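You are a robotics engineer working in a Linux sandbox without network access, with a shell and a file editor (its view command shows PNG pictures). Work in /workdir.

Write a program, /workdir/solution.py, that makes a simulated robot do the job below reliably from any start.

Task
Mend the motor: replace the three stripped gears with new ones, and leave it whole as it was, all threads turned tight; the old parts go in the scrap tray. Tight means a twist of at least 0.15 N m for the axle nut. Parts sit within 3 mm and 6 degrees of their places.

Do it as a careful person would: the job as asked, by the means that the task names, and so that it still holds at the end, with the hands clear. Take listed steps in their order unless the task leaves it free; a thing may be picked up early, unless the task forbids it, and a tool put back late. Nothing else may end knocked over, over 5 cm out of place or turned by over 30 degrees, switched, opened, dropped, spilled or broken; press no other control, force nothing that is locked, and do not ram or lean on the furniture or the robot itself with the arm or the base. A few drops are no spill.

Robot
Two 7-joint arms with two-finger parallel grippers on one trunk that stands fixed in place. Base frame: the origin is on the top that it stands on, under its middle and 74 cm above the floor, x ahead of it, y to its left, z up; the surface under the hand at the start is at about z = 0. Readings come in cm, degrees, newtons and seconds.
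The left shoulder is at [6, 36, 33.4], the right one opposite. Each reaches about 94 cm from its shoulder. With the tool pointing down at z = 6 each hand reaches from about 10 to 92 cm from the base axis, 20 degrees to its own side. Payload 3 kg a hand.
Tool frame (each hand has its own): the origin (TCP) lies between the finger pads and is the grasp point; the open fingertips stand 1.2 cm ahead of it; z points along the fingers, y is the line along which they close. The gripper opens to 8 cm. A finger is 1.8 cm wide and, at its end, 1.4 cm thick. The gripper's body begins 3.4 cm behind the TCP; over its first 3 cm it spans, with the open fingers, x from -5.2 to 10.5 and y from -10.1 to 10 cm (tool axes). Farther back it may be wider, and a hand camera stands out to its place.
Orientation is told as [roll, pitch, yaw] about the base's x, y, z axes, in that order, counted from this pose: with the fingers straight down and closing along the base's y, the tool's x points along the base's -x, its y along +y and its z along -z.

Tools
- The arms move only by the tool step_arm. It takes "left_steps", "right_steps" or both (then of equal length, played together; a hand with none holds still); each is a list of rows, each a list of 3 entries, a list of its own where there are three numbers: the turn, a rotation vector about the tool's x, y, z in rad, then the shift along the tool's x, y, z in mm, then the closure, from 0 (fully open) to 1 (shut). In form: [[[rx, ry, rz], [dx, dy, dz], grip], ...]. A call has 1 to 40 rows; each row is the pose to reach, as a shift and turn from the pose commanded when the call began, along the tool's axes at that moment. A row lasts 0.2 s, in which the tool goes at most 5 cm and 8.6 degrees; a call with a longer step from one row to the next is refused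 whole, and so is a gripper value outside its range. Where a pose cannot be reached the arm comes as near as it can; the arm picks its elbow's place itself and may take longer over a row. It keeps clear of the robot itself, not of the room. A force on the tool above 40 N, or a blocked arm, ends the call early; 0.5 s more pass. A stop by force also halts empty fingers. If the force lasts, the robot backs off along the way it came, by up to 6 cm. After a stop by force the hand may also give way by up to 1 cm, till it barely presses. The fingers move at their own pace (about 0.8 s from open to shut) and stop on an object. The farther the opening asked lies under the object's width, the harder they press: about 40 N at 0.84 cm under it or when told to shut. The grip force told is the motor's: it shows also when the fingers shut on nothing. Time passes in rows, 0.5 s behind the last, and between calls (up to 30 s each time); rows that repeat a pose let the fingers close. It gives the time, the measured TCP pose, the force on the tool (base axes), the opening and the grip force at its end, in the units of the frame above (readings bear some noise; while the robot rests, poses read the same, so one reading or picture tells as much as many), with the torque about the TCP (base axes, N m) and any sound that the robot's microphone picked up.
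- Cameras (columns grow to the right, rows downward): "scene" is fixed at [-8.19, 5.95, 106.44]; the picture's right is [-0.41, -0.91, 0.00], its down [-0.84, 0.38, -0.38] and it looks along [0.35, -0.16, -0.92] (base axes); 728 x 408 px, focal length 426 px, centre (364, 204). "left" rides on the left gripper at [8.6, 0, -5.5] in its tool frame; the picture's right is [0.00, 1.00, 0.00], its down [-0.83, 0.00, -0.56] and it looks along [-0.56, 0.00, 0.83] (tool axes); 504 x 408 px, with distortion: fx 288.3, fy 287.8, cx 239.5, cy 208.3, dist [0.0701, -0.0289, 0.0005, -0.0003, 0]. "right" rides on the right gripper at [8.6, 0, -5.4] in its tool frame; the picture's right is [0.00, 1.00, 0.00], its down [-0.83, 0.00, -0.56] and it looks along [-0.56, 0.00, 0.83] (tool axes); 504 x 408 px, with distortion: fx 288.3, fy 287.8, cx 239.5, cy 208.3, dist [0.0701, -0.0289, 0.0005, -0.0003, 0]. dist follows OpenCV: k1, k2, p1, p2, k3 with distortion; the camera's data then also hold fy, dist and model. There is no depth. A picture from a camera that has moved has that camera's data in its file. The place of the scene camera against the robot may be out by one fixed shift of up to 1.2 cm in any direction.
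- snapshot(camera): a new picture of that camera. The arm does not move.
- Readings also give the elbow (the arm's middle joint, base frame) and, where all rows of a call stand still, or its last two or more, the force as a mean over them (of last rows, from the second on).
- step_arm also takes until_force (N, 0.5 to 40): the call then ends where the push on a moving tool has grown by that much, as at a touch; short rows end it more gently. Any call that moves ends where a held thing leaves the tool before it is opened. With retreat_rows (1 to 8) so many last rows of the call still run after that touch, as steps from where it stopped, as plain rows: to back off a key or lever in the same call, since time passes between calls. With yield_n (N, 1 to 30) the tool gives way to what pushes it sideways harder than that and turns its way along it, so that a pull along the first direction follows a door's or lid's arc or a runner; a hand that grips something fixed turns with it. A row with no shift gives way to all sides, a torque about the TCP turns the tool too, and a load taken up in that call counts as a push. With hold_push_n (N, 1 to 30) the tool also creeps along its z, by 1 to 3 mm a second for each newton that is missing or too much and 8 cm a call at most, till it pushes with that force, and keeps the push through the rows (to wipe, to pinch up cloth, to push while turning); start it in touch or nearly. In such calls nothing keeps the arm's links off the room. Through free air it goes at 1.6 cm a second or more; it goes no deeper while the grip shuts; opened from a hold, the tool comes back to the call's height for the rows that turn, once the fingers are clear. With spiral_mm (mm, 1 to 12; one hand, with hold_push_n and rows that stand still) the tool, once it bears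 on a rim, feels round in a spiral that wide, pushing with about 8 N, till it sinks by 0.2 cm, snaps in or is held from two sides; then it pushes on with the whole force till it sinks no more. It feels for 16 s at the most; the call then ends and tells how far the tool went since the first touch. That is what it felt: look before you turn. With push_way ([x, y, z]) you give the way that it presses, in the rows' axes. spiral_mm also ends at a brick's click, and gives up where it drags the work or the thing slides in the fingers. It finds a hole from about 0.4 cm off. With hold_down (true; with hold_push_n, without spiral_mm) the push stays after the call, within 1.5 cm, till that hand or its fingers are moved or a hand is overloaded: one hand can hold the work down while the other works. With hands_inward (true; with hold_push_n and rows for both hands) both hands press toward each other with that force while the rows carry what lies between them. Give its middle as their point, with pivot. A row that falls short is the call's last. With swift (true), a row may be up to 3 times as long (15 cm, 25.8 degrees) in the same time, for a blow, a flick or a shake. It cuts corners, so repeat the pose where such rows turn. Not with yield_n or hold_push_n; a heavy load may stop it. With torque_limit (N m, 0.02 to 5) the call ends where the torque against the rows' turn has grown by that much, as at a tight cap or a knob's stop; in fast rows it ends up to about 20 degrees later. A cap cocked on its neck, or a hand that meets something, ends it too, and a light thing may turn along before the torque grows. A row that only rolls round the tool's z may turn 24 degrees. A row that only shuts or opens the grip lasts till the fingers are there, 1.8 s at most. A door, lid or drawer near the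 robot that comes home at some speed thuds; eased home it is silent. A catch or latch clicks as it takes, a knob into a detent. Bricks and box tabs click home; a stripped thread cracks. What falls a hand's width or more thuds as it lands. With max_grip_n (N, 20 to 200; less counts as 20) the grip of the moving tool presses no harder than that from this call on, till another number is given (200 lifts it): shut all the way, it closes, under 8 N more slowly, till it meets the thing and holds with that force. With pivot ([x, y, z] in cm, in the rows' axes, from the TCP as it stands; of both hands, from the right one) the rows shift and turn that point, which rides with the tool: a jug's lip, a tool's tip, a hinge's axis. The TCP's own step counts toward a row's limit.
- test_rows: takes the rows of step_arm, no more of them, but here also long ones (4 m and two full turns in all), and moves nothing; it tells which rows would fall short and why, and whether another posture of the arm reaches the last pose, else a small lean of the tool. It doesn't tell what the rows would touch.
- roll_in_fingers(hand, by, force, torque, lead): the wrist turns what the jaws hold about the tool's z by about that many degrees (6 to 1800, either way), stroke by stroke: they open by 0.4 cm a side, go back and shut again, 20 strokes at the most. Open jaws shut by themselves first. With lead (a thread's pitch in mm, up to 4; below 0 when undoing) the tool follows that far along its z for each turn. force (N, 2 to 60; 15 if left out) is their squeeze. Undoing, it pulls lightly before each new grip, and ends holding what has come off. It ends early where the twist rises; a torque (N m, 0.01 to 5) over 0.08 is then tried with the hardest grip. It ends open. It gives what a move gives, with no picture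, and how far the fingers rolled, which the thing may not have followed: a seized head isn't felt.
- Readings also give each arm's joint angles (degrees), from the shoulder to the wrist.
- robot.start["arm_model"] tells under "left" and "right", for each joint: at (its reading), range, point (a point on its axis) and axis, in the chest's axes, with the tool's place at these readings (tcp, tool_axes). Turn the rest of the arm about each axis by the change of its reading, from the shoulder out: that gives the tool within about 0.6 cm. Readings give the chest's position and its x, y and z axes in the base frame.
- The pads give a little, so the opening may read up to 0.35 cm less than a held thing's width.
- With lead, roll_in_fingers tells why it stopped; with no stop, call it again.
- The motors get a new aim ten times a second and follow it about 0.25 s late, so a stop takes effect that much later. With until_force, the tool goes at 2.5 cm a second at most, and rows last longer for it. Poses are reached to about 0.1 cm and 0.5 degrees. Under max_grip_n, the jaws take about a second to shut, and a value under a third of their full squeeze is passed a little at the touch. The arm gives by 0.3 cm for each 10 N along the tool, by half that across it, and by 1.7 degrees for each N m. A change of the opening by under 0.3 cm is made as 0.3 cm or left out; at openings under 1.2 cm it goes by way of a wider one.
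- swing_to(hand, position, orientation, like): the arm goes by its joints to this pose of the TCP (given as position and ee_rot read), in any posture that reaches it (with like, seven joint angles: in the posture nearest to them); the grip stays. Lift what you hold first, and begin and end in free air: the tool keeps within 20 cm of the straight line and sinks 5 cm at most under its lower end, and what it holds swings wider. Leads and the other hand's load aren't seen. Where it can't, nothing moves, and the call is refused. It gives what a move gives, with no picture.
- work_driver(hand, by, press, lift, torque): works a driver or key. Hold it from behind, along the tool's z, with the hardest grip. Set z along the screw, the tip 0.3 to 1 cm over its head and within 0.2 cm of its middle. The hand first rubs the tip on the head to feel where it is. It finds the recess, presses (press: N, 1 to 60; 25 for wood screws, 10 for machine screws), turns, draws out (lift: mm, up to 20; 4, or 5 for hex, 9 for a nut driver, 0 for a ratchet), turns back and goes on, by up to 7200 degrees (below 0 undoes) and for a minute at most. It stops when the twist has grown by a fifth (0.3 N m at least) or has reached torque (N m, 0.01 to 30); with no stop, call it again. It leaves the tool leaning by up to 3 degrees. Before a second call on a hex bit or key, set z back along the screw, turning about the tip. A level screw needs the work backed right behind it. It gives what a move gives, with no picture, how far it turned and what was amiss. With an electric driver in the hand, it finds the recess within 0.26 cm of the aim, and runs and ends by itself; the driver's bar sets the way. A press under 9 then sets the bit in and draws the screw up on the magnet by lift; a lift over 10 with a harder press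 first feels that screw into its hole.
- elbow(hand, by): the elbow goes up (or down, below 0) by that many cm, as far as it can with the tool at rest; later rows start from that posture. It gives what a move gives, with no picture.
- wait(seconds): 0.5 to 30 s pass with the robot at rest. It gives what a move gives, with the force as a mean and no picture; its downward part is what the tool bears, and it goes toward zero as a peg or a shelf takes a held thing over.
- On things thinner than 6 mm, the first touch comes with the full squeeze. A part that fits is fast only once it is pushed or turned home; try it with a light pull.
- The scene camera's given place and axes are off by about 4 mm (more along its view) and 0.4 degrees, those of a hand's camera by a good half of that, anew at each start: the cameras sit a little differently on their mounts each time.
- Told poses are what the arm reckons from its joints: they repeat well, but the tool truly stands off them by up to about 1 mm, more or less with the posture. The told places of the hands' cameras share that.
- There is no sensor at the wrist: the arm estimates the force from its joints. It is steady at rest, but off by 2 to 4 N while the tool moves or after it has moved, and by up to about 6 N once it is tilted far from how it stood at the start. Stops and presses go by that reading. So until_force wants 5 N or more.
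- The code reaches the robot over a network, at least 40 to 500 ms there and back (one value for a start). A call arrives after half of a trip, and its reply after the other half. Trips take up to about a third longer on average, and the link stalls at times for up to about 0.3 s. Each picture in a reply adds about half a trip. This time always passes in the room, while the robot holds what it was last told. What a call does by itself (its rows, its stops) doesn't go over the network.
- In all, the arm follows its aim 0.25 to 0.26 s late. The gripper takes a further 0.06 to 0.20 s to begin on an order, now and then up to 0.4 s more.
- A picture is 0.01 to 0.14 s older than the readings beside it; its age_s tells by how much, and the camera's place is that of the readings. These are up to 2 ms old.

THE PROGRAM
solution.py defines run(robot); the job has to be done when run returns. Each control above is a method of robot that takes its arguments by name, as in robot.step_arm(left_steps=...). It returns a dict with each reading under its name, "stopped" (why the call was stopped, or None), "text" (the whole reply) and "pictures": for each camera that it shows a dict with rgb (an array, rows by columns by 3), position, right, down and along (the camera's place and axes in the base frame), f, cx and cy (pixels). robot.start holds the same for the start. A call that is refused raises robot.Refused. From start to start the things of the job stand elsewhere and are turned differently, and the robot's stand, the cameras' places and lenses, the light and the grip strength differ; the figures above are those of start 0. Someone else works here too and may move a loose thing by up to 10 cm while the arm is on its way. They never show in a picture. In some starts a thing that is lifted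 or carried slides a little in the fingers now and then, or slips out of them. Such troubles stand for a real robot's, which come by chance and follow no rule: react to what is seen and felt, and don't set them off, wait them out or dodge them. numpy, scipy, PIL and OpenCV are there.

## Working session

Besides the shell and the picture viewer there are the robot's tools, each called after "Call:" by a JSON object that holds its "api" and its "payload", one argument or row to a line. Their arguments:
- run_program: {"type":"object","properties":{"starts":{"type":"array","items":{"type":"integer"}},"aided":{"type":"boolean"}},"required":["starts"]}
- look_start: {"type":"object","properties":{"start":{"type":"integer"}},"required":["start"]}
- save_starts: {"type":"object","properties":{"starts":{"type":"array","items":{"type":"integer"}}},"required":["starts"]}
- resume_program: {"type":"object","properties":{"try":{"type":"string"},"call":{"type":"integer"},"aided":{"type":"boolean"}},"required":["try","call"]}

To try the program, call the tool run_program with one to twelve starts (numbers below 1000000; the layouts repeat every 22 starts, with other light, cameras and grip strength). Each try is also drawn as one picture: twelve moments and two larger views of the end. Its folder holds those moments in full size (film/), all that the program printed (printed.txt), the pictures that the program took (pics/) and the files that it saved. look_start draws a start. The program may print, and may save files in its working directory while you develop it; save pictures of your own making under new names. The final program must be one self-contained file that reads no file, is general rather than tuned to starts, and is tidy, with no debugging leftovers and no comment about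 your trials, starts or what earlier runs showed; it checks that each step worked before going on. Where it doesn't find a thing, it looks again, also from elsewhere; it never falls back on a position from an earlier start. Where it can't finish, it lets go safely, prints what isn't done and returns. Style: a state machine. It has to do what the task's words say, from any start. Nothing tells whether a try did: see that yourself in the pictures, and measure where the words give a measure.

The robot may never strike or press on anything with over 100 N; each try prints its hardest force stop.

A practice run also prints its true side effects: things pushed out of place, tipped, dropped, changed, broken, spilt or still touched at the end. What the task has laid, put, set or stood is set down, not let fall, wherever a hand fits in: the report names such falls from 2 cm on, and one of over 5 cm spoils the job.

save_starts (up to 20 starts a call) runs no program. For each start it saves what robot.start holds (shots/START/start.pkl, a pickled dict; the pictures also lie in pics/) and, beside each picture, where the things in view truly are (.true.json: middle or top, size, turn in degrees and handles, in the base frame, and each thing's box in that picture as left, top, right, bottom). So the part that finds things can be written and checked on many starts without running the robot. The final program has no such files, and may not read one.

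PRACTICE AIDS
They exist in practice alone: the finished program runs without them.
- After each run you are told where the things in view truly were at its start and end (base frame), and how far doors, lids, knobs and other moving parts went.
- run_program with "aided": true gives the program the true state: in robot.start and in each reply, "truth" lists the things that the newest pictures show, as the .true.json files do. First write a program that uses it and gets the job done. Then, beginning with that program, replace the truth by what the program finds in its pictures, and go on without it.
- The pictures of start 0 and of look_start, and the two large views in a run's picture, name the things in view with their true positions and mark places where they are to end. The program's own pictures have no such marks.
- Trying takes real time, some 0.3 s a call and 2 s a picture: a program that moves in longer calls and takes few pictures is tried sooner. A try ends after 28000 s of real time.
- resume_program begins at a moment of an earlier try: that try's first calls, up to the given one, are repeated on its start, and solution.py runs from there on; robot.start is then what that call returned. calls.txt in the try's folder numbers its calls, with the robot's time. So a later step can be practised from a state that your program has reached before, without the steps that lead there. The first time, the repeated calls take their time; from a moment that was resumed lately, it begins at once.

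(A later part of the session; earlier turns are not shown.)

```bash
cd /workdir && cat src/b_arm.py
```

```text
# ---------------------------------------------------------------- the arms

TOOL_AXES = np.array([-1.0, 1.0, -1.0])
SIDES = {'left': 1, 'right': -1}
SHOULDERS = {name: np.array([6.0, 36.0 * side]) for name, side in SIDES.items()}
WRIST = np.array([0.0, 0.0, 20.7])
FULL_OPENING = 8.0


class Arm:
    """One arm. Every move is reckoned from the measured pose, which takes out its lag."""

    def __init__(self, robot, name):
        self.robot, self.name = robot, name
        self.side, self.shoulder = SIDES[name], SHOULDERS[name]
        self.read(robot.start)
        self.opening = self.width
        self.camera_place = carried(np.linalg.inv(frame(self.pose)), np.array(robot.start['pictures'][name]['position']))
        self.mount = np.zeros(6)    # how the camera truly sits, seen from its told place

    def read(self, reply):
        def reading(key):
            return np.array(reply[f'{self.name}_{key}'], float)
        self.pose = np.r_[reading('position'), reading('ee_rot')]
        wrist_yaw = bearing(self.pose[:2] - self.shoulder) + self.side * reading('joint angles')[6]
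        self.pose[5] = wrist_yaw + wrap(self.pose[5] - wrist_yaw)
        self.width, self.squeeze = reading('grip_width'), reading('grip_force')
        return reply

    def easy_yaw(self, xy):
        """The yaw at which the wrist is in the middle of its range there."""
        return bearing(xy[:2] - self.shoulder) - 40 * self.side

    def yaws(self, xy, near, period=360.0):
        """The yaws, whole periods from the given one, that the wrist can take there."""
        middle = self.easy_yaw(xy)
        first = middle + wrap(near - middle, period)
        steps = np.arange(-(360 // period), 360 // period + 1)
        return [yaw for yaw in first + period * steps if abs(yaw - middle) < 170]

    def rows(self, poses):
        back = np.linalg.inv(frame(self.pose))
        grip = float(np.clip(1 - self.opening / FULL_OPENING, 0, 1))
        rows, turn = [], np.zeros(3)
        for pose in poses:
            change = back @ frame(pose)
            before, turn = turn, Rotation.from_matrix(change[:3, :3]).as_rotvec()
            if np.linalg.norm(turn - before) > np.pi:
                turn = turn * (1 - 2 * np.pi / np.linalg.norm(turn))
            rows.append([(turn * TOOL_AXES).tolist(), (10 * change[:3, 3] * TOOL_AXES).tolist(), grip])
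        return {f'{self.name}_steps': rows}

    def step(self, poses, **options):
        holding = self.opening == 0 and self.width > 1
        reply = self.read(self.robot.step_arm(**self.rows(poses), **options))
        if holding and (self.width < 1 or 'left the' in (reply['stopped'] or '')):
            raise Slipped('the part has left the fingers')
        return reply

    def can_follow(self, path):
        line = line_through([self.pose, *path], step=100, turn=80)
        return 'every row is in reach' in self.robot.test_rows(**self.rows(line))['text']

    def move(self, *path, step=3.5):
        """Goes through free air."""
        line = line_through([self.pose, *path], step, turn=7.0)
        for first in range(0, len(line), 22):
            reply = self.step(line[first:first + 22])
            if reply['stopped'] or np.linalg.norm(self.pose[:3] - line[:first + 22][-1][:3]) > 1:
                raise Setback(reply['stopped'] or 'a pose is out of reach')

    def feel_to(self, pose, step=0.15, force=7):
        """Goes slowly till the pose is reached or the hand meets something. True at a touch."""
        step = max(step, np.linalg.norm(pose[:3] - self.pose[:3]) / 36)
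        return bool(self.step(line_through([self.pose, pose], step, turn=1.5), until_force=force)['stopped'])

    def set_opening(self, opening):
        self.opening = opening
        self.step([self.pose])

    def roll(self, by, **options):
        lead = THREAD_PITCH_MM if by > 0 else -THREAD_PITCH_MM
        reply = self.read(self.robot.roll_in_fingers(hand=self.name, by=by, force=30, lead=lead, **options))
        self.opening = 0 if self.squeeze > 5 else self.width
        return reply['stopped'] or ''

    def unwind(self):
        """Turns the wrist to the middle of its range and raises the elbow again."""
        self.move(pose_at(self.pose, self.pose[2], self.easy_yaw(self.pose)))
        self.read(self.robot.elbow(hand=self.name, by=15))

    def swing_to(self, pose, joints):
        self.read(self.robot.swing_to(hand=self.name, position=pose[:3].tolist(),
                                      orientation=wrap(pose[3:]).tolist(), like=joints))

    def rest(self):
        """Goes up and outward, where it leaves the whole table to the other arm."""
        self.move(at_height(self.pose, max(self.pose[2], 45)))
        self.swing_to(np.array([39, 41 * self.side, 60, -12 * self.side, 0, 0]), [20, -35, -22, 108, 0, 107, 0])


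# ---------------------------------------------------------------- clearance

def hand_points(opening):
    """Points on the outside of the fingers, the gripper's body, its camera and the wrist."""
    def block(xs, ys, zs):
        return np.stack(np.meshgrid(xs, ys, zs), -1).reshape(-1, 3)
    both = np.array([-1, 1])
    around = heading(np.arange(0, 360, 45))
    return np.vstack([
        block([-0.9, 0, 0.9], np.outer(opening / 2 + np.array([0, 0.7, 1.4]), both), [-1.2]),
        block(1.0 * both, (opening / 2 + 1.7) * both, [0.7]),
        block(1.1 * both, (opening / 2 + 2.8) * both, [2.4]),
        block(2.2 * both, np.linspace(-10.1, 10.1, 9), [3.4, 10]),
        block([5.2], 1.7 * both, [4.5, 9]),
        block([-10.5, -8, -5], 2.3 * both, [3.6, 9]),
        *[np.c_[6.5 * around, np.full(8, z)] for z in (12, 19, 26)]])


def table_top(points):
    return points[..., 2] + 3


def post(xy, radius, top):
    return lambda points: np.maximum(distance(points, xy) - radius, points[..., 2] - top)


def tray_walls(pose):
    def gap(points):
        along, across, z = local(pose, points)
        outside = np.maximum(abs(along) - TRAY_SIZE[0] / 2, abs(across) - TRAY_SIZE[1] / 2)
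        return np.maximum(abs(outside + 0.2) - 0.3, z - TRAY_RIM)
    return gap


def leaflet_wedge(pose):
    def gap(points):
        depth, across, z = local(pose, points)
        face = (z - LEAFLET_SLOPE * depth) / np.hypot(1, LEAFLET_SLOPE)
        return np.max([face, abs(across) - LEAFLET_WIDTH / 2, depth - LEAFLET_DEPTH, z - LEAFLET_HEIGHT], 0)
    return gap


def riding(points, poses):
    """Where points that ride with the hand are at each of the poses."""
    turns = Rotation.from_euler('xyz', poses[:, 3:], degrees=True).as_matrix()
    return np.einsum('nij,kj->nki', turns, points) + poses[:, None, :3]


def forearm_points(arm, poses):
    """Points on the forearm's lower end, which bulges out to the right of the way the arm reaches."""
    wrists = riding(WRIST[None], poses)
    offsets = np.stack(np.meshgrid([-14, -8.8, -4], [-13, -6, 4], [-5.5, 3]), -1).reshape(-1, 3)
    return riding(offsets, np.c_[wrists[:, 0], np.zeros((len(poses), 2)), bearing(wrists[:, 0, :2] - arm.shoulder)])


def cramp(arm, poses):
    """By how much the wrist comes nearer to its own shoulder than the elbow comfortably folds."""
    wrists = riding(WRIST[None], np.atleast_2d(poses))[:, 0]
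    span = np.hypot(distance(wrists, arm.shoulder) - 8.8, wrists[:, 2] - 33.4)
    return max(0.0, 22.0 - span.min())
```

```bash
cd /workdir && cat src/c_eyes.py
```

```text
# ---------------------------------------------------------------- edge models

def circle(radius, z, centre=(0, 0), count=None):
    """Points on an edge, each with the edge's direction there."""
    count = count or int(np.clip(24 * radius, 16, 90))
    angles = np.arange(count) * 360 / count
    return np.c_[centre + radius * heading(angles), np.full(count, z), heading(angles + 90), np.zeros(count)]


def segment(start, end, count):
    start, change = np.array(start, float), np.subtract(end, start)
    points = start + np.outer((np.arange(count) + 0.5) / count, change)
    return np.c_[points, np.tile(change / np.linalg.norm(change), (count, 1))]


def around(count, *edges):
    """The edges, mirrored about the x axis and repeated evenly round the z axis."""
    edges = np.vstack(edges)
    edges = np.vstack([edges, edges * [1, -1, 1, 1, -1, 1]]).reshape(-1, 3)
    turns = Rotation.from_euler('z', np.arange(count) * 360 / count, degrees=True).as_matrix()
    return np.vstack([(edges @ turn.T).reshape(-1, 6) for turn in turns])


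def rectangle(corners, count):
    return np.vstack([segment(a, b, count) for a, b in zip(corners, np.roll(corners, 1, 0))])


def shell_rims():
    return [circle(6.94, 5.52), circle(6.11, 6.27), circle(5.91, SHELL_DECK), circle(1.71, 8.0),
            around(18, circle(0.15, 5.52, (6.56, 0), 8)[:4])]


class Shape:
    """What a thing looks like: its edges, the colour of a face, the cylinders that hide edges,
    the likeness that is enough to know it by, and its rough outline where that differs."""

    def __init__(self, edges, period, colour, face, solids=(), enough=0.35, rough=None):
        self.edges, self.period, self.solids, self.enough = np.vstack(edges), period, solids, enough
        self.colour, self.face = colour, face[:, :3]
        self.radius = distance(self.edges, [0, 0]).max()
        self.rough = Shape(rough, 0, colour, face, solids, enough=0.65) if rough else self


def gear_shape(colour):
    bearing_rings = [circle(radius, 1.2, count=24) for radius in (0.4, 0.61, 0.93, 1.1)]
    teeth = around(GEAR_TEETH, segment([1.88, 0.13, 1.2], [2.15, 0.06, 1.2], 2))
    return Shape([*bearing_rings, teeth], TOOTH, colour, circle(1.5, 1.2, count=8), [(1.8, 0, 1.12)],
                 rough=[circle(1.98, 1.2, count=32), circle(1.02, 1.2, count=32)])


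SHELL_SOLIDS = ((6.05, 0, 6.25), (6.85, 5.25, 5.4), (1.62, 6, 7.9))
HEX_CORNER, HEX_FLAT = np.array([1.12, 0]), 0.97 * heading(30)
SHAPES = {
    NUT: Shape([circle(0.63, 1.2, count=24), circle(1.25, 0.23),
                around(6, segment([*HEX_CORNER, 1.2], [*HEX_FLAT, 1.2], 3), segment([*HEX_CORNER, 0.26], [*HEX_CORNER, 1.2], 2),
                       segment([*HEX_CORNER, 0.26], [*HEX_FLAT, 0.26], 2))],
               60, 'grey', circle(0.8, 1.2, count=8), [(0.88, 0, 1.12)], enough=0.3),
    SPACER: Shape([circle(1.09, 1.3), circle(0.65, 1.3, count=24), circle(1.09, 0)],
                  0, 'red', circle(0.87, 1.3, count=8), [(1.07, 0, 1.22)], enough=0.5),
    SHELL: Shape([*shell_rims(), circle(0.62, 8.0)], 20, 'grey', circle(4, 6.5, count=8), SHELL_SOLIDS),
    PLATE: Shape([circle(1.45, 1.4), circle(0.65, 1.4, count=24),
                  around(3, circle(0.89, 0.27, (PIN_CIRCLE, 0), 20)[:5], circle(0.45, 0.27, (PIN_CIRCLE, 0), 12)[:6],
                         segment([1.1, 1.31, 0.27], [3.45, 0.89, 0.27], 8))],
                 120, 'grey', circle(1.05, 1.4, count=8), [(1.43, 0, 1.32)]),
    OLD_GEAR: gear_shape('orange'),
    NEW_GEAR: gear_shape('grey')}


def all_round(kind, underside, solids):
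    """A part's shape with the edges of its underside too."""
    shape = SHAPES[kind]
    inside = np.c_[shape.face[:, :2], np.full(len(shape.face), kind.height / 2)]
    return Shape([shape.edges, *underside], shape.period, shape.colour, inside, solids, enough=0.33)


GEAR_UNDERSIDE = [SHAPES[NEW_GEAR].edges * [1, 1, 0, 1, 1, 1]]
ALL_ROUND = {
    NUT: all_round(NUT, [circle(1.25, 0), circle(0.63, 0, count=24)], [(0.88, 0.08, 1.12), (1.15, 0.05, 0.18)]),
    SPACER: all_round(SPACER, [circle(0.65, 0, count=24)], [(1.05, 0.08, 1.22)]),
    SHELL: all_round(SHELL, [], SHELL_SOLIDS),
    PLATE: all_round(PLATE, [circle(0.65, 0, count=24)], [(1.4, 0.08, 1.32)]),
    OLD_GEAR: all_round(OLD_GEAR, GEAR_UNDERSIDE, [(2.1, 0.08, 1.1)]),
    NEW_GEAR: all_round(NEW_GEAR, GEAR_UNDERSIDE, [(2.1, 0.08, 1.1)])}
CLOSED_MOTOR = Shape([*shell_rims(), circle(1.07, 8.0), circle(1.25, 9.45)], 20, 'grey', circle(4, 6.5, count=8),
                     SHELL_SOLIDS + ((1.03, 8, 9.3), (1.2, 9.35, 9.42), (0.9, 9.3, 10.45), (0.55, 10, 10.8)))
CORNERS = np.array([[1, 1], [1, -1], [-1, -1], [-1, 1]])
TRAY = Shape([rectangle(np.c_[CORNERS * TRAY_SIZE / 2, np.full(4, TRAY_RIM)], 20)], 180, 'red',
             np.vstack([rectangle(np.c_[CORNERS * (TRAY_SIZE / 2 - 0.6), np.full(4, TRAY_RIM)], 4), circle(5.5, 3, count=8)]),
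             enough=0.5)
LEAFLET = Shape([rectangle([[x, y * LEAFLET_WIDTH / 2, LEAFLET_SLOPE * x]
                            for x, y in (CORNERS + [1, 0]) * [LEAFLET_HEIGHT / LEAFLET_SLOPE / 2, 1]], 20)],
                360, 'grey', segment([3, -18, 3 * LEAFLET_SLOPE], [3, 18, 3 * LEAFLET_SLOPE], 8))


# ---------------------------------------------------------------- pictures

def sample(image, pixels):
    flat = pixels.reshape(-1, 2).astype(np.float32)
    padded = np.resize(flat, (len(flat) // 1000 + 1, 1000, 2))
    values = cv2.remap(image, padded, None, cv2.INTER_LINEAR, borderMode=cv2.BORDER_REPLICATE)
    return values.reshape(-1, *image.shape[2:])[:len(flat)].reshape(pixels.shape[:-1] + image.shape[2:])


def edge_field(image, blur):
    """For each pixel, a vector at twice the gradient's angle, of length near 1 on a clear edge."""
    smooth = cv2.GaussianBlur(image, (0, 0), blur)
    level = cv2.GaussianBlur(image.mean(2), (0, 0), 2 * blur)[..., None] + 25
    across, down = (cv2.Sobel(smooth, cv2.CV_32F, *order) * blur / (8 * level) for order in ((1, 0), (0, 1)))
    field = np.dstack([(across ** 2 - down ** 2).mean(2), 2 * (across * down).mean(2)])
    return field / (np.linalg.norm(field, axis=2, keepdims=True) + 0.03 ** 2)


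def colour_maps(image):
    """Where the picture shows each of the colours that tell the things apart."""
    red, green, blue = np.moveaxis(np.log(cv2.GaussianBlur(image, (0, 0), 0.8) + 3), -1, 0)
    warmth, greenness = red - green, green - (red + blue) / 2
    table = (greenness > 0.085) & (warmth < 0.07)
    maps = {'table': table, 'red': warmth > 0.6, 'orange': (warmth > 0.22) & (warmth < 0.7),
            'grey': ~table & (abs(warmth - 0.08) < 0.2)}
    return {name: where.astype(np.float32) for name, where in maps.items()}


class View:
    """A picture from a hand's camera."""

    def __init__(self, arm):
        picture = arm.robot.snapshot(camera=arm.name)['pictures'][arm.name]
        self.arm, self.hand, self.opening = arm, frame(arm.pose), arm.width
        self.image = picture['rgb'].astype(np.float32)
        self.told = np.eye(4)
        self.told[:3, :3] = np.transpose([picture[key] for key in ('right', 'down', 'along')])
        self.told[:3, 3] = carried(self.hand, arm.camera_place)
        self.focus = np.array([picture['f'], picture.get('fy', picture['f'])])
        self.centre = np.array([picture['cx'], picture['cy']])
        self.lens = picture.get('dist', np.zeros(5))
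        self.colours, self.fields = colour_maps(self.image), {}

    @property
    def camera(self):
        return self.told @ frame(self.arm.mount)

    def pixels(self, points):
        camera = self.camera
        seen = (points - camera[:3, 3]) @ camera[:3, :3]
        x, y = np.moveaxis(np.clip(seen[..., :2] / np.maximum(seen[..., 2:], 0.1), -1.2, 1.2), -1, 0)
        k1, k2, p1, p2, k3 = self.lens
        r2 = x * x + y * y
        gain = 1 + r2 * (k1 + r2 * (k2 + r2 * k3))
        return self.centre + self.focus * np.stack([x * gain + 2 * p1 * x * y + p2 * (r2 + 2 * x * x),
                                                    y * gain + 2 * p2 * x * y + p1 * (r2 + 2 * y * y)], -1)

    def scale(self, point):
        """Pixels to the cm at that point."""
        return self.focus[0] / np.linalg.norm(point[:3] - self.camera[:3, 3])

    def within(self, pixels, border=3):
        return np.all((pixels > border) & (pixels < np.array(self.image.shape[1::-1]) - 1 - border), -1)

    def shows(self, points, solids=()):
        """Which points lie in the picture and behind neither the fingers nor a (pose, cylinder)."""
        eye = self.camera[:3, 3]
        in_hand = carried(np.linalg.inv(self.hand), np.vstack([eye, points]))
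        depth = np.linspace(-1.2, 3.3, 16)
        share = (depth - in_hand[0, 2]) / np.minimum(in_hand[1:, 2:] - in_hand[0, 2], -0.01)
        x, y = (in_hand[0, k] + share * (in_hand[1:, k, None] - in_hand[0, k]) for k in (0, 1))
        flare = np.maximum(depth - 0.8, 0)
        outward = abs(y) - self.opening / 2
        hidden = ((share < 1) & (abs(x) < 1.05 + 0.2 * flare) & (outward > 0.3 * flare - 0.15)
                  & (outward < 1.6 + 0.9 * flare)).any(1)
        rays = (eye - points) / np.linalg.norm(eye - points, axis=1, keepdims=True)
        for pose, (radius, bottom, top) in solids:
            along = points[:, None] + rays[:, None] * np.geomspace(0.12, 14, 40)[:, None]
            inside = carried(np.linalg.inv(frame(pose)), along)
            hidden |= ((distance(inside, [0, 0]) < radius) & (inside[..., 2] > bottom) & (inside[..., 2] < top)).any(1)
        return self.within(self.pixels(points)) & ~hidden

    def visible(self, shape, pose, solids=()):
        own = [(pose, solid) for solid in shape.solids]
        return shape.edges[self.shows(carried(frame(pose), shape.edges[:, :3]), own + list(solids))]

    def coloured(self, colour, points):
        pixels = self.pixels(points)
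        return np.where(self.within(pixels), sample(self.colours[colour], pixels), 0.4)

    def trace(self, edges, pose, shifts=0.0):
        """The edges' pixels and normals in the picture."""
        matrix = frame(pose)
        points = carried(matrix, edges[:, :3]) + shifts
        pixels = self.pixels(points)
        tangents = self.pixels(points + 0.01 * edges[:, 3:] @ matrix[:3, :3].T) - pixels
        normals = tangents[..., ::-1] * [1, -1]
        return pixels, normals / (np.linalg.norm(normals, axis=-1, keepdims=True) + 1e-9)

    def match(self, edges, pose, shifts=0.0, blur=1.0):
        """How well the edges lie on the picture's, up to 1, for each shift of the pose."""
        if blur not in self.fields:
            self.fields[blur] = edge_field(self.image, blur)
        pixels, normals = self.trace(edges, pose, shifts)
        field, (x, y) = sample(self.fields[blur], pixels), np.moveaxis(normals, -1, 0)
        agreement = (field[..., 0] * (x * x - y * y) + field[..., 1] * 2 * x * y) * self.within(pixels)
        return agreement.sum(-1) / max(len(edges), 1)

    def nearest_edges(self, pixels, normals, reach):
        """How far along each normal the picture's edge lies, and how clear it is."""
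        steps = np.arange(-reach - 2, reach + 2.1, 0.5)
        lines = pixels[:, None] + steps[:, None] * normals[:, None]
        sideways = normals[:, None, ::-1] * [1, -1]
        colours = sum(sample(self.image, lines + k * sideways) for k in (-0.7, 0, 0.7)) / 3
        slopes = np.linalg.norm(ndimage.gaussian_filter1d(colours, 1.3, axis=1, order=1), axis=2)
        peaks = (slopes >= np.roll(slopes, 1, 1)) & (slopes >= np.roll(slopes, -1, 1)) & (abs(steps) <= reach)
        clarity = peaks * slopes / (slopes + 0.04 * (colours.mean((1, 2))[:, None] + 25))
        best = np.clip((clarity * np.exp(-0.5 * (steps / reach) ** 2)).argmax(1), 1, len(steps) - 2)
        before, peak, after = (slopes[np.arange(len(best)), best + k] for k in (-1, 0, 1))
        offsets = steps[best] + 0.25 * (after - before) / np.maximum(2 * peak - before - after, 1e-3)
        return offsets, clarity[np.arange(len(best)), best] ** 2


# ---------------------------------------------------------------- fitting models to pictures

LYING = (1, 1, 0.005, 0.05, 0.05, 3)     # spreads of x, y, z, roll, pitch and yaw
HELD = (1, 1, 0.2, 3, 3, 3)
TUMBLED = (1, 1, 1, 15, 15, 15)
MOUNT_SPREAD = (0.25, 0.25, 0.25, 0.3, 0.3, 0.3)


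def refine(views, shape, pose, spread, solids=(), reaches=(3, 2, 2, 1.5), with_mount=False):
    """Moves a model onto the pictures' edges, within the given spread of each of its six numbers.
    With with_mount, the camera's place on its mount is found along with it."""
    arm = views[0].arm
    spread = np.r_[spread, MOUNT_SPREAD if with_mount else ()]
    values = np.r_[pose, arm.mount]
    expected = np.r_[pose, np.zeros(6)][:len(spread)]
    seen = [view.visible(shape, pose, solids) for view in views]

    def traces(values):
        arm.mount = values[6:]
        return [view.trace(edges, values[:6]) for view, edges in zip(views, seen)]

    if min(map(len, seen)) < 10:
        return pose
    for reach in reaches:
        now = traces(values)
        offsets, clarity = np.hstack([view.nearest_edges(*trace, reach) for view, trace in zip(views, now)])
        pixels, normals = np.concatenate(now, 1)
        slopes = np.transpose([((np.concatenate(traces(values + 0.01 * unit), 1)[0] - pixels) * normals).sum(1) * 100
                               for unit in np.eye(12)[:len(spread)]]) * spread
        change, away = np.zeros(len(spread)), (values[:len(spread)] - expected) / spread
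        for _ in range(5):
            weights = clarity / (1 + ((offsets - slopes @ change) / (0.3 * reach)) ** 2)
            change = np.linalg.solve(slopes.T * weights @ slopes + np.eye(len(spread)), slopes.T * weights @ offsets - away)
        values[:len(spread)] += change * spread
    arm.mount = values[6:]
    return values[:6]


def level_shifts(reach, step):
    steps = step * np.arange(-(reach // step), reach // step + 1)
    return np.stack(np.meshgrid(steps, steps, [0]), -1).reshape(-1, 1, 3)


def likeness(view, shape, pose, solids=()):
    """How well the model lies on the picture, up to 1."""
    edges = view.visible(shape, pose, solids)
    face = carried(frame(pose), shape.face)
    face = face[view.shows(face, solids)]
    if not len(edges) or not len(face):
        return 0.0
    return view.match(edges, pose) * view.coloured(shape.colour, face).mean() * min(1.0, 2 * len(edges) / len(shape.edges))


def candidates(view, shape, guess, reach, turn, blur):
    """Poses at the guess's height where the shape's colour and blurred edges are, the best first."""
    face = carried(frame(guess), shape.face)
    shifts = level_shifts(reach, blur / view.scale(guess))
    shifts = shifts[view.coloured(shape.colour, face + shifts).mean(1) > 0.45]
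    shifts = shifts[view.shows(face.mean(0) + shifts[:, 0]) | (distance(shifts[:, 0], [0, 0]) < 1)]
    if not len(shifts):
        return []
    edges = shape.edges[np.linspace(0, len(shape.edges) - 1, 48).astype(int)]
    turn = min(turn, shape.period / 2)
    poses = [turned(guess, by) for by in np.arange(-turn, turn + 0.1, 4.5)]
    scores = np.array([view.match(edges, pose, shifts, blur)
                       * view.coloured(shape.colour, carried(frame(pose), shape.face) + shifts).mean(1) for pose in poses])
    found, best = [], scores.max(0)
    while len(found) < 8 and best.max() > max(0.1, 0.5 * scores.max()):
        k = best.argmax()
        found.append(poses[scores[:, k].argmax()] + np.r_[shifts[k, 0], 0, 0, 0])
        best[distance(shifts[:, 0], shifts[k, 0]) < 0.3 * shape.radius] = 0
    return found


def nudged(view, shape, pose, solids):
    """The best pose within a few pixels, at any turn of a finely repeating shape."""
    edges, scale = view.visible(shape, pose, solids), view.scale(pose)
    shifts = level_shifts(3.3 / scale, 0.8 / scale)
    turn = shape.period / 2 if shape.period <= 20 else 3
    poses = [turned(pose, by) for by in np.arange(-turn, turn + 0.01, np.degrees(1.2 / (shape.radius * scale)))]
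    scores = np.array([view.match(edges, option, shifts) for option in poses])
    k, n = np.unravel_index(scores.argmax(), scores.shape)
    return poses[k] + np.r_[shifts[n, 0], 0, 0, 0]


def locate(view, shape, guess, reach, solids=(), turn=180.0, spread=LYING):
    """The (likeness, pose) of what looks like the shape within reach of a guess, the best first."""
    blur = max(1.4, round(shape.radius * view.scale(guess) / 25, 1))
    found = []
    for pose in candidates(view, shape.rough, guess, reach, turn, blur):
        pose = refine([view], shape.rough, pose, spread, solids, reaches=(2 * blur, blur + 1))
        fine = shape if view.scale(pose) > 10 else shape.rough
        pose = refine([view], fine, nudged(view, fine, pose, solids), spread, solids, reaches=(2, 1.5))
        score = likeness(view, fine, pose, solids)
        if score > fine.enough:
            found.append((score, pose))
    return distinct(found, shape.radius)


def distinct(found, apart):
    found = sorted(found, key=lambda entry: -entry[0])
    return [(score, pose) for k, (score, pose) in enumerate(found)
            if all(distance(pose, better) > apart for _, better in found[:k])]


def calibrate(views, shape, guess):
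    """Finds how the camera sits on its mount from views of one thing from several sides, and gives its pose."""
    arm = views[0].arm
    arm.mount = np.zeros(6)
    found = [candidates(view, shape, guess, 2.5, 0, blur=3.0) for view in views]
    if not all(found):
        raise Setback('the motor is not seen from all sides')
    places = np.concatenate([poses[0][:2] for poses in found])
    turns = np.vstack([np.c_[np.eye(2), view.hand[:2, :2]] for view in views])
    place, offset = np.linalg.lstsq(turns, places, rcond=None)[0].reshape(2, 2)
    arm.mount[:3] = -(views[0].hand[:3, :2] @ offset) @ views[0].told[:3, :3]
    pose = refine(views, shape, np.r_[place, guess[2:]], LYING, reaches=(5, 4, 3), with_mount=True)
    pose = max((turned(pose, by) for by in np.arange(0, shape.period, 0.5)),
               key=lambda option: sum(likeness(view, shape, option) for view in views))
    return refine(views, shape, pose, LYING, with_mount=True)


def in_fingers(view, kind, guess):
    """The pose of a held part, which may have slid or tipped in the fingers; None if it isn't there."""
    shape = SHAPES[kind]
    found = [hit for sunk in (0, 0.35, 0.7) for hit in locate(view, shape, raised(guess, -sunk), 0.6, spread=HELD)]
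    if not found:
        return None
    pose = max(found, key=lambda entry: entry[0])[1]
    if abs(pose[2] - guess[2]) > 0.15 or np.linalg.norm(pose[3:5] - guess[3:5]) > 2.5:
        return pose
    return refine([view], shape, np.r_[pose[:2], guess[2:5], pose[5]], LYING)


def on_post(view, kind, home, solids):
    """The pose of a part that is on its axle or pin, at any height; None if it isn't there."""
    found = []
    for z in np.arange(kind.seat, kind.entry + 0.5, 0.5):
        for score, pose in locate(view, SHAPES[kind], at_height(home, z), 0.4, solids):
            ray = pose[:3] + [0, 0, kind.height] - view.camera[:3, 3]
            pose[:3] += ray * ((home - pose)[:2] @ ray[:2]) / (ray[:2] @ ray[:2])
            if distance(pose, home) < 0.3 and abs(pose[2] - z) < 0.6:
                found.append((score, pose))
    return max(found, key=lambda entry: entry[0])[1] if found else None


def patches(view, kind, guess, reach):
    """The (contrast, place) of patches of a part's size and colour, at the guess's height, the best first."""
    shifts = level_shifts(reach, 0.25 * kind.radius)
    shifts = shifts[view.within(view.pixels(guess[:3] + shifts[:, 0]))]
    inner, outer = (view.coloured(SHAPES[kind].colour, guess[:3] + circle(share * kind.radius, 0, count=12)[:, :3] + shifts).mean(1)
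                    for share in (0.6, 1.7))
    contrast = inner - outer
    found = [(contrast[k], guess[:3] + shifts[k, 0]) for k in np.argsort(-contrast)[:150] if contrast[k] > 0.45]
    return [hit for hit in distinct(found, kind.radius) if view.shows(hit[1][None])[0]]


def attitudes(kind, middle):
    """Poses with the given middle that cover the ways in which a part may lie."""
    spins = {NUT: (0, 30), PLATE: range(0, 120, 15)}.get(kind, (0,))
    slants = (0, 20, 40, 65, 90) if kind.reversible else (0, 20, 45, 105, 180) if kind is NUT else (0, 20, 160, 180)
    for tip in slants:
        for way in np.linspace(0, 360, 1 + int(14 * np.sin(np.radians(tip)) ** 0.5), endpoint=False):
            for spin in spins:
                turn = Rotation.from_euler('ZXZ', [way, tip, spin], degrees=True)
                yield np.r_[middle - turn.apply([0, 0, kind.height / 2]), turn.as_euler('xyz', degrees=True)]


def tumbled(views, kind, middle, solids=()):
    """The likeness and pose of a part that lies any way up near a point, from several views of it."""
    shape, step = ALL_ROUND[kind], max(0.2, 0.07 * kind.radius)
    shifts = np.stack(np.meshgrid(*[step * np.arange(-7, 8)] * 3), -1).reshape(-1, 1, 3)
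    blur = round(step * views[0].scale(middle) * 0.6, 1)
    tried = []
    for pose in attitudes(kind, middle):
        colour = np.mean([view.coloured(shape.colour, carried(frame(pose), shape.face) + shifts).mean(1) for view in views], 0)
        likely = np.argsort(-colour)[:1200]
        seen = [view.visible(shape, pose, solids) for view in views]
        scores = colour[likely] * sum(view.match(edges[::1 + len(edges) // 50], pose, shifts[likely], blur)
                                      for view, edges in zip(views, seen))
        tried.append((scores.max(), pose + np.r_[shifts[likely[scores.argmax()], 0], 0, 0, 0]))
    found = []
    for _, pose in sorted(tried, key=lambda entry: -entry[0])[:10]:
        pose = refine(views, shape, pose, TUMBLED, solids, reaches=(2 * blur, 3, 3))
        spun = [pose_of(frame(pose) @ frame(pose_at([0, 0], 0, spin))) for spin in np.linspace(0, shape.period, 9)]
        pose = max(spun, key=lambda option: sum(likeness(view, shape, option, solids) for view in views))
        pose = refine(views, shape, pose, TUMBLED, solids, reaches=(3, 2, 1.5))
        found.append((np.mean([likeness(view, shape, pose, solids) for view in views]), pose))
    score, pose = max(found, key=lambda entry: entry[0])
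    if kind.reversible and slant(frame(pose)) > 90:
        pose = pose_of(frame(pose) @ frame(np.array([0, 0, kind.height, 180, 0, 0])))
    return score, pose


def lettering(view, shell):
    """The fine light marks on the shell's top, by radius and by degree of the shell's own angle."""
    radii, angles = np.meshgrid(np.arange(2.6, 5.6, 0.1), np.arange(360), indexing='ij')
    points = carried(frame(shell), np.dstack([radii[..., None] * heading(angles), np.full(radii.shape, SHELL_DECK)]))
    grey = sample(view.image.mean(2), view.pixels(points))
    marks = np.clip(cv2.morphologyEx(np.log(grey + 10), cv2.MORPH_TOPHAT, np.ones((5, 5))) - 0.15, 0, 0.3)
    seen = view.shows(points.reshape(-1, 3), [(shell, (2.0, 6, 8.3)), (shell, (1.5, 8, 11.2))]).reshape(radii.shape)
    return ndimage.gaussian_filter(marks * seen, 1.5, mode=('nearest', 'wrap'))


def by_lettering(view, shell, known):
    """The shell's pose with the one of its eighteen like yaws at which the lettering lies as known."""
    marks = lettering(view, shell)
    return turned(shell, max(range(-180, 180, 20), key=lambda by: (np.roll(marks, -by, 1) * known).sum()))


class Bench:
    """The bare table, as far as some pictures show it."""
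    CORNER, CELLS = np.array([-10, -100]), (110, 200)

    def __init__(self, views):
        cells = np.indices(self.CELLS).reshape(2, -1).T
        points = np.c_[cells + self.CORNER, np.zeros(len(cells))]
        bare = np.any([view.coloured('table', points) > 0.5 for view in views], 0).reshape(self.CELLS)
        bare = ndimage.binary_opening(bare, iterations=2)
        hull = cv2.convexHull(np.argwhere(bare)[:, ::-1].astype(np.int32))
        indoors = cv2.fillConvexPoly(np.zeros(self.CELLS, np.uint8), hull, 1) > 0
        self.maps = [ndimage.distance_transform_edt(free) - ndimage.distance_transform_edt(~free) for free in (bare, indoors)]

    def lookup(self, which, points):
        cells = np.clip(np.round(points[..., :2] - self.CORNER).astype(int), 0, np.array(self.CELLS) - 1)
        return self.maps[which][cells[..., 0], cells[..., 1]]

    def room(self, points):
        return self.lookup(0, points)

    def clutter(self, points):
        """The gap to whatever covers the table, taken to be twice as high as it is far from bare table."""
        return self.room(points) + 0.5 * points[..., 2]

    def walls(self, points):
        return self.lookup(1, points)
```

```bash
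cd /workdir && sed -n 1,380p src/d_job.py
```

```text
# ---------------------------------------------------------------- the job

CRUISE = AXLE_TOP + 3.3      # height of the TCP that clears the axle with a small part in hand
LOOKOUT = 40.0               # height of the TCP for a wide view
HOVER = 6.0                  # of the TCP over a grip, for the last look
PATIENCE = 14                # setbacks, searches and second tries in one move before the job is given up
NUT_TORQUE = 0.3             # N m
LEANS = (-19, 45)            # the range of the hand's pitch with the fingertips at the table


@dataclass(eq=False)
class Part:
    kind: Kind
    pin: int = None             # which of the three pins a gear belongs on
    home: np.ndarray = None     # its pose in the motor
    pose: np.ndarray = None     # where it was last known to be
    in_motor: bool = True

    @property
    def upright(self):
        return slant(frame(self.pose)) < 1


def grip_pose(kind, pose, yaw, lean):
    """The hand's pose on an upright part."""
    height = kind.grip_height + (0 if kind.lean else 0.25 * abs(np.sin(np.radians(lean))))
    return pose_at(pose[:2] + (0.12 * heading(yaw) if kind.lean else 0), pose[2] + height, yaw, lean)


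class Job:
    """A state machine: each state is a method that returns the next one."""

    def __init__(self, robot):
        self.robot = robot
        self.arms = {name: Arm(robot, name) for name in SIDES}
        self.arm = self.arms['left']
        self.nut, self.spacer, self.shell, self.plate = (Part(kind) for kind in (NUT, SPACER, SHELL, PLATE))
        self.old = [Part(OLD_GEAR, pin) for pin in range(3)]
        self.new = [Part(NEW_GEAR, pin, in_motor=False) for pin in range(3)]
        covers = [self.nut, self.spacer, self.shell, self.plate]
        self.parts = covers + self.old + self.new
        self.moves = ([(part, self.set_aside) for part in covers] + [(part, self.scrap) for part in self.old]
                      + [(part, self.fit) for part in self.new + covers[::-1]])
        self.axle = self.leaflet = self.tray = self.board = self.bench = self.lettering = self.shell_spot = None
        self.held = None        # the frame of the held part, seen from the hand
        self.grip = None        # the hand's pose for the coming grasp
        self.goal = None        # of the last travel
        self.setbacks, self.failed_goals = 0, []
        self.checked = False

    def run(self):
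        state = self.find_motor
        while state:
            state = self.attempt(state) if self.setbacks <= PATIENCE else self.give_up()

    def attempt(self, state):
        print('STATE', state.__name__, self.moves[0][0].kind.name if self.moves else '')  # dev
        try:
            return state()
        except (Setback, self.robot.Refused) as setback:
            print(f'{state.__name__}: {setback}')
            if isinstance(setback, Slipped) and self.held is not None:
                self.part.pose, self.part.in_motor, self.held = pose_of(frame(self.arm.pose) @ self.held), False, None
            elif self.goal is not None:
                self.failed_goals.append(self.goal)
            self.setbacks += 1
            return self.recover

    @property
    def part(self):
        return self.moves[0][0] if self.moves else None

    @property
    def destination(self):
        return self.moves[0][1]

    def move_done(self):
        self.moves.pop(0)
        self.setbacks, self.failed_goals = 0, []
        return self.next_move

    # ------------------------------------------------ getting about

    def obstacles(self):
        """For each known thing but the part in work, a function that gives the gap to it."""
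        things = [post([2, 0], 6, 12), post([-1, 0], 3, 90), *[post(xy, 9, 45) for xy in SHOULDERS.values()]]
        if self.leaflet is not None:
            things.append(leaflet_wedge(self.leaflet))
        if self.tray is not None:
            things.append(tray_walls(self.tray))
        if self.axle is not None:
            things += [post(self.axle, 7, SHELL.seat + SHELL_DECK - 0.3 if self.shell.in_motor else OLD_GEAR.seat - 0.3),
                       post(self.axle, 1.7, AXLE_TOP)]
        for part in self.parts:
            if part is not self.part and part.pose is not None:
                kind, z = part.kind, part.pose[2]
                things += [post(part.pose, kind.radius, z + min(kind.height, SHELL_DECK) - 0.3), post(part.pose, 1.1, z + kind.height)]
        return things

    def gaps(self, points, poses):
        """The least gap to each obstacle as the hand, with these points on it, goes through the poses."""
        poses = np.atleast_2d(poses)
        placed = riding(points, poses)
        gaps = [gap(placed).min() for gap in [table_top, *self.obstacles()]]
        if self.leaflet is not None:
            gaps.append(leaflet_wedge(self.leaflet)(forearm_points(self.arm, poses)).min())
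        return np.array(gaps)

    def clutter_gap(self, points, pose):
        placed = np.hstack([riding(points, pose[None]), forearm_points(self.arm, pose[None])])
        return min(self.bench.clutter(placed).min(), self.bench.walls(placed).min())

    def outline(self):
        """Points on the hand and on what it holds."""
        points = hand_points(max(self.arm.width, self.arm.opening))
        return points if self.held is None else np.vstack([points, carried(self.held, self.part.kind.rims())])

    def routes(self, goal):
        """Clear ways to a pose, the best first: up, across by one corner at most, and down."""
        start, points = self.arm.pose, self.outline()
        wanted = np.minimum(2.5, self.gaps(points, [start, goal]) - 0.15)
        middle = (start + goal) / 2
        across = heading(bearing(goal - start) + 90) * min(1.0, distance(start, goal) / 30)
        found = []
        for height in max(start[2], goal[2]) + np.array([0, 3, 6, 9, 12, 16, 20, 26]):
            for aside in (0, 4, -4, 8, -8, 13, -13):
                corner = at_height(middle + np.r_[aside * across, 0, 0, 0, 0], height)
                path = [at_height(start, height), corner, at_height(goal, height), goal]
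                line = line_through([start, *path], step=1.5, turn=8)
                if np.all(self.gaps(points, line) >= wanted):
                    found.append((height + 0.3 * abs(aside) + 3 * cramp(self.arm, line), path))
        return [path for _, path in sorted(found, key=lambda route: route[0])]

    def travel(self, goals, above):
        """Goes to so far above the first of the goals that the arm can reach, and returns that goal.
        Goals like those that have led to a setback come last."""
        def failures(goal):
            return sum(distance(goal, failed) < 2.5 and abs(wrap(goal[5] - failed[5])) < 35 for failed in self.failed_goals)
        for goal in sorted(goals, key=failures):
            for path in self.routes(raised(goal, above(goal) if callable(above) else above))[:3]:
                if self.arm.can_follow([*path, goal]):
                    self.goal = goal
                    self.arm.move(*path, step=3.5 if self.held is None else 2.5)
                    return goal
        raise Setback('no way leads there')

    def look_from(self, xy, yaw, z=LOOKOUT):
        self.travel([pose_at(xy, z, option) for option in self.arm.yaws(np.array(xy), yaw)], 0)
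        return View(self.arm)

    def ranked(self, poses, points):
        """The poses with enough room for the hand on its way down, the most comfortable first."""
        costs = []
        for pose in poses:
            line = [raised(pose, by) for by in np.linspace(0, HOVER, 4)]
            room = self.gaps(points, line).min()
            if room > 0.3:
                crowded = max(0, 1 - self.clutter_gap(points, pose)) if self.bench.room(pose) > 0 else 0
                twist = abs(pose[5] - self.arm.easy_yaw(pose))
                costs.append((4 * max(0, 2.5 - room) + crowded + 2 * cramp(self.arm, line) + twist / 120 + abs(pose[4]) / 6, pose))
        return [pose for _, pose in sorted(costs, key=lambda entry: entry[0])]

    def motor_grips(self, part):
        """The hand's poses on a part that sits in the motor, the best first."""
        kind, home = part.kind, part.home
        if part.pin is not None:
            wishes = [bearing(home[:2] - self.axle) + off for off in (0, 10, -10, 20, -20)]
        elif kind is PLATE:
            wishes = sorted(wrap(home[5] + 60 + np.array([0, 120, 240])), key=abs)
        else:
            wishes = -self.arm.side * np.array([120, 150, 180, 90])
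        return [grip_pose(kind, home, yaw, kind.lean) for wish in wishes for yaw in self.arm.yaws(home, wish)]

    def bench_grips(self, part):
        """The hand's poses on a loose part, the best first."""
        kind, pose = part.kind, part.pose
        if not part.upright:
            return self.righting_grips(part)
        if kind is PLATE:
            yaws = self.arm.yaws(pose, pose[5] + 60, 120)
        elif kind is SHELL:
            yaws = [yaw for grip in self.motor_grips(part) for yaw in self.arm.yaws(pose, pose[5] + grip[5] - part.home[5])]
        else:
            yaws = self.arm.yaws(pose, pose[5], 60 if kind is NUT else 15)
        points = hand_points(kind.width + 1.4)
        usual, leaning = ([grip_pose(kind, pose, yaw, lean) for lean in leans for yaw in yaws]
                          for leans in ([kind.lean], [lean for lean in (0, 15, 30, *LEANS) if abs(lean - kind.lean) > 5]))
        return self.ranked(usual, points)[:10] + self.ranked(leaning, points)[:12]

    def righting_grips(self, part):
        """The hand's poses on a part that has tipped, from which a turn of the wrist sets it upright
        or at least over the edge on which it would fall back."""
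        kind, matrix = part.kind, frame(part.pose)
        tip, toward = slant(matrix), bearing(matrix[:3, 2])
        level = carried(matrix, kind.rims())[:, 2].min() + 1.6
        place = carried(matrix, np.array([0, 0, kind.grip_height if tip < 45 else kind.height / 2]))
        place[2] = max(place[2], level - 0.2)
        if tip > 160:
            options = [(yaw, sign) for yaw in self.arm.yaws(place, 0, 30) for sign in (1, -1)]
        else:
            options = [(yaw, sign) for sign in (1, -1) for off in ((0, 25, -25, 50, -50) if tip < 25 else (0,))
                       for yaw in self.arm.yaws(place, toward + 90 - 90 * sign + off)]
        grips = []
        for lean in (LEANS[0], 0, 15, 30, LEANS[1]):
            for yaw, sign in options:
                needed = lean - sign * tip
                if abs(needed - np.clip(needed, *LEANS)) < max(42, tip - 63):
                    grips.append((abs(needed - np.clip(needed, *LEANS)), pose_at(place, place[2] + 0.004 * abs(lean), yaw, lean)))
        points = hand_points(kind.width + 1.8)
        return [grip for least in (1, 30, 180) for grip in self.ranked([grip for rest, grip in grips if rest < least], points)[:6]]

    def parking(self, part):
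        """Spots on the bare table for a part, each with a yaw of the hand, the best first."""
        arm, kind = self.arm, part.kind
        spots = np.stack(np.meshgrid(np.arange(20, 70, 2.0), np.arange(-70, 71, 2.0), [0.5]), -1).reshape(-1, 3)
        around = np.min([gap(spots) for gap in [self.bench.room, *self.obstacles()]], 0) - kind.radius
        if self.shell.in_motor and part is not self.shell:
            around = np.minimum(around, distance(spots, self.shell_spot) - SHELL.radius - kind.radius - 1)
        usable = (around > 1.2) & (abs(distance(spots, arm.shoulder) - 45) < 17)
        points, found = hand_points(kind.width + 1.4), []
        for spot, free in zip(spots[usable], around[usable]):
            cost = distance(spot, self.axle) + 1.5 * max(0, 17 - leaflet_wedge(self.leaflet)(spot)) + max(0, 5 - free)
            for turn in (-60, -30, 0, 30, 60) if kind.lean else (0, 45, 90):
                hand = grip_pose(kind, pose_at(spot, 0), bearing(spot[:2] - arm.shoulder) - arm.side * turn, kind.lean)
                room = min(free, self.gaps(points, hand)[1:].min(), self.clutter_gap(points, hand) + 0.5)
                if room > 1:
                    found.append((cost + 6 * max(0, 3 - room) + 3 * cramp(arm, hand), spot[:2], hand[5]))
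        return [(spot, yaw) for _, spot, yaw in sorted(found, key=lambda entry: entry[0])]

    # ------------------------------------------------ seeing

    def seek(self, what, shape, guess, reach, lookouts, count=1, turn=180.0):
        """Looks from one place after another till that many of a thing are seen."""
        for xy, yaw in lookouts:
            view = self.look_from(xy, yaw)
            found = locate(view, shape, guess, reach, turn=turn)
            if len(found) >= count:
                return view, [pose for _, pose in found[:count]]
        raise Setback(f'{what} not found')

    def may_be(self, view, part, point):
        """Whether what the view shows at a point is neither another loose part nor a picture on the leaflet."""
        others = [other for other in self.parts if other is not part and other.pose is not None
                  and (other.kind is part.kind or not other.in_motor) and other.kind is not SHELL]
        gaps = [np.linalg.norm(view.pixels(other.kind.middle(other.pose)) - view.pixels(point)) / view.scale(point) for other in others]
        return min(gaps, default=2) > 1.2 and leaflet_wedge(self.leaflet)(np.linspace(point, view.camera[:3, 3])).min() > -0.5

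    def sightings(self, view, part, guess, reach):
        """The poses at which the view shows the part lying loose and upright, the likeliest first."""
        found = [pose for _, pose in locate(view, SHAPES[part.kind], pose_at(guess, guess[2]), reach)
                 if self.may_be(view, part, part.kind.middle(pose))]
        return [by_lettering(view, pose, self.lettering) for pose in found] if part.kind is SHELL else found

    def clues(self, view, part):
        """Points where the view shows something like the part, on any surface it may have fallen on, the best first."""
        kind, here = part.kind, self.arm.pose
        tops = [SHELL.seat + SHELL_DECK] if self.shell.in_motor else [OLD_GEAR.seat, SUN_TOP, PIN_TOP]
        surfaces = [(here, 0, 24), (self.board, BOARD_TOP, 14), (self.board, PEG_SEAT, 14), *[(self.axle, z, 7) for z in tops]]
        if not self.shell.in_motor and part is not self.shell:
            surfaces.append((self.shell.pose, SHELL_DECK, 6))
        found = [(1 + score, kind.middle(pose)) for xy, z, reach in surfaces if distance(xy, here) < 24 + reach
                 for score, pose in locate(view, SHAPES[kind], pose_at(xy, z), reach)]
        found += [hit for xy, z, reach in surfaces[:2] for hit in patches(view, kind, pose_at(xy, z + kind.height / 2), reach)
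                  if z or self.bench.room(hit[1]) > -1 or self.in_tray(hit[1])]
        return [point for _, point in distinct(found, 1.2) if self.may_be(view, part, point)]

    def examine(self, part, point):
        """Looks closely from two sides. The pose of the part, however it lies near the point, or None."""
        kind, views = part.kind, []
        for _ in range(2):
            poses = [pose_at(point[:2] + aside * heading(yaw), point[2] + kind.height / 2 + rise, yaw)
                     for aside, rise in ((-1, 6), (0, 9), (2, 12), (3, 17)) for yaw in self.arm.yaws(point, 0, 30)
                     if all(abs(wrap(yaw - pose_of(view.hand)[5])) > 55 for view in views)]
            poses = [pose for pose in poses if self.has_room(pose) and self.open_sight(pose, point)]
            try:
                self.travel(sorted(poses, key=lambda pose: pose[2] + abs(pose[5] - self.arm.pose[5]) / 40)[:8], 0)
            except Setback:
                return None
            views.append(View(self.arm))
        score, pose = tumbled(views, kind, point, [self.axle_solid])
        print('  . EXAMINE', point, score, pose)  # dev
        if score < ALL_ROUND[kind].enough:
            return None
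        if slant(frame(pose)) < (12 if kind is NUT else 5):
            pose = pose_at(kind.middle(pose), max(0.0, kind.middle(pose)[2] - kind.height / 2), pose[5])
        return by_lettering(views[1], pose, self.lettering) if kind is SHELL else pose

    def has_room(self, pose):
        points = self.outline()
        return (self.gaps(points, pose).min() > 2 and cramp(self.arm, pose) < 1
                and (pose[0] < 40 or self.bench.walls(riding(points, pose[None])).min() > 0))

    def open_sight(self, pose, point):
        line = np.linspace(carried(frame(pose), self.arm.camera_place), point, 20)[:-4]
        return min(gap(line).min() for gap in self.obstacles()) > -0.6

    def in_tray(self, point):
        along, across, z = local(self.tray, point[:3])
        return abs(along) < TRAY_SIZE[0] / 2 - 0.8 and abs(across) < TRAY_SIZE[1] / 2 - 0.8 and z < TRAY_RIM

    @property
    def axle_solid(self):
        return pose_at(self.axle, 0), (0.65, SUN_TOP, AXLE_TOP)

    def seen_in_motor(self, part, view=None):
        """The pose of a part on its axle or pin, or None."""
        view = view or View(self.arm)
        pose = on_post(view, part.kind, part.home, [self.axle_solid])
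        return by_lettering(view, pose, self.lettering) if part.kind is SHELL and pose is not None else pose

    def sits(self, part, pose):
        period = 360 if part.kind is SHELL else SHAPES[part.kind].period
        return (abs(pose[2] - part.kind.seat) < 0.28
                and (part.kind not in (SHELL, PLATE) or abs(wrap(pose[5] - part.home[5], period)) < 4))

    def measure_held(self):
        if slant(self.held) > 50:
            return
        kind, hand, view = self.part.kind, frame(self.arm.pose), View(self.arm)
        guess = pose_of(hand @ self.held)
        seen = in_fingers(view, kind, guess)
        if seen is None:
            score, seen = tumbled([view], kind, kind.middle(guess))
            print('TUMBLED IN HAND', score, seen)  # dev
            if score < ALL_ROUND[kind].enough:
                raise Setback('the part is not seen in the fingers')
        print('  . HELD', pose_of(self.held), pose_of(np.linalg.inv(hand) @ frame(seen)))  # dev
        self.held = np.linalg.inv(hand) @ frame(seen)

    # ------------------------------------------------ states: getting to know the bench

    def find_motor(self):
        if self.axle is None:
            self.arms['right'].rest()
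            self.arm.move(at_height(self.arm.pose, LOOKOUT), pose_at([38, 0], LOOKOUT, -60))
        lookouts = [([26, 0], 180), ([30, 15], 180), ([30, -15], 180), ([30, 0], 0)]
        _, (motor,) = self.seek('motor', CLOSED_MOTOR, pose_at([24, 0], SHELL.seat), 30, lookouts)
        self.axle = motor[:2]
        if distance(self.axle, self.arm.shoulder) < 31:
            self.arm.move(pose_at([40, 10], LOOKOUT, 0))
            self.arm.rest()
            self.arm = self.arms['right']
            self.arm.move(pose_at([40, -20], LOOKOUT + 4, 0), pose_at([36, 0], LOOKOUT, 0))
        return self.survey

    def survey(self):
        """Finds the things round the motor, then the motor's exact place together with the camera's."""
        side, axle = self.arm.side, self.axle
        behind = [(axle + [13, aside], 180) for aside in (0, 12, -12)]
        wide, _ = self.seek('new gears', SHAPES[NEW_GEAR], pose_at(axle + [8, 0], PEG_SEAT), 40, behind, count=3)
        ahead = [(axle + [14, aside], 0) for aside in (0, 8, -8)]
        front, (self.leaflet,) = self.seek('leaflet', LEAFLET, pose_at(axle + [20, 0], 0), 14, ahead, turn=27)
        beside = self.look_from(axle + [24, 38 * side], 0)
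        close = [self.look_from(axle, yaw * side, z) for yaw, z in ((-30, 23), (-210, 23), (-120, CRUISE))]
        home = calibrate(close, CLOSED_MOTOR, pose_at(axle, SHELL.seat))
        home = refine([*close, wide], CLOSED_MOTOR, home, LYING, with_mount=True)
        if min(likeness(view, CLOSED_MOTOR, home) for view in close) < CLOSED_MOTOR.enough:
            raise Setback('the pictures of the motor do not agree')
        self.axle, self.lettering = home[:2], sum(lettering(view, home) for view in close)
        for part in (self.nut, self.spacer, self.shell):
            part.home = part.pose = at_height(home, part.kind.seat)

        gears = [pose for _, pose in locate(wide, SHAPES[NEW_GEAR], pose_at(axle + [8, 0], PEG_SEAT), 40)]
        for part, pose in zip(self.new, sorted(gears[:3], key=lambda gear: distance(gear, axle))):
            part.pose = pose
        self.board = np.mean([part.pose[:2] for part in self.new], 0)
        trays = locate(wide, TRAY, pose_at(axle + [8, 0], 0), 36)
        self.tray = trays[0][1] if trays else self.seek('scrap tray', TRAY, pose_at(axle + [8, 0], 0), 45, behind[1:])[1][0]
        self.bench = Bench([wide, front, beside])
        spots = self.parking(self.shell)
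        if not spots:
            raise Setback('no room on the table')
        self.shell_spot = spots[0][0]
        print('  . SURVEY', home, self.arm.mount, self.tray, self.leaflet, self.shell_spot)  # dev
        return self.next_move

    def inspect_gearing(self):
        """The plate's arms lie on the pins, and each gear meshes with one tooth pointing straight outward."""
        self.plate.home = pose_at(self.axle, PLATE.seat)
        for yaw in (180, -120 * self.arm.side, -60 * self.arm.side):
```

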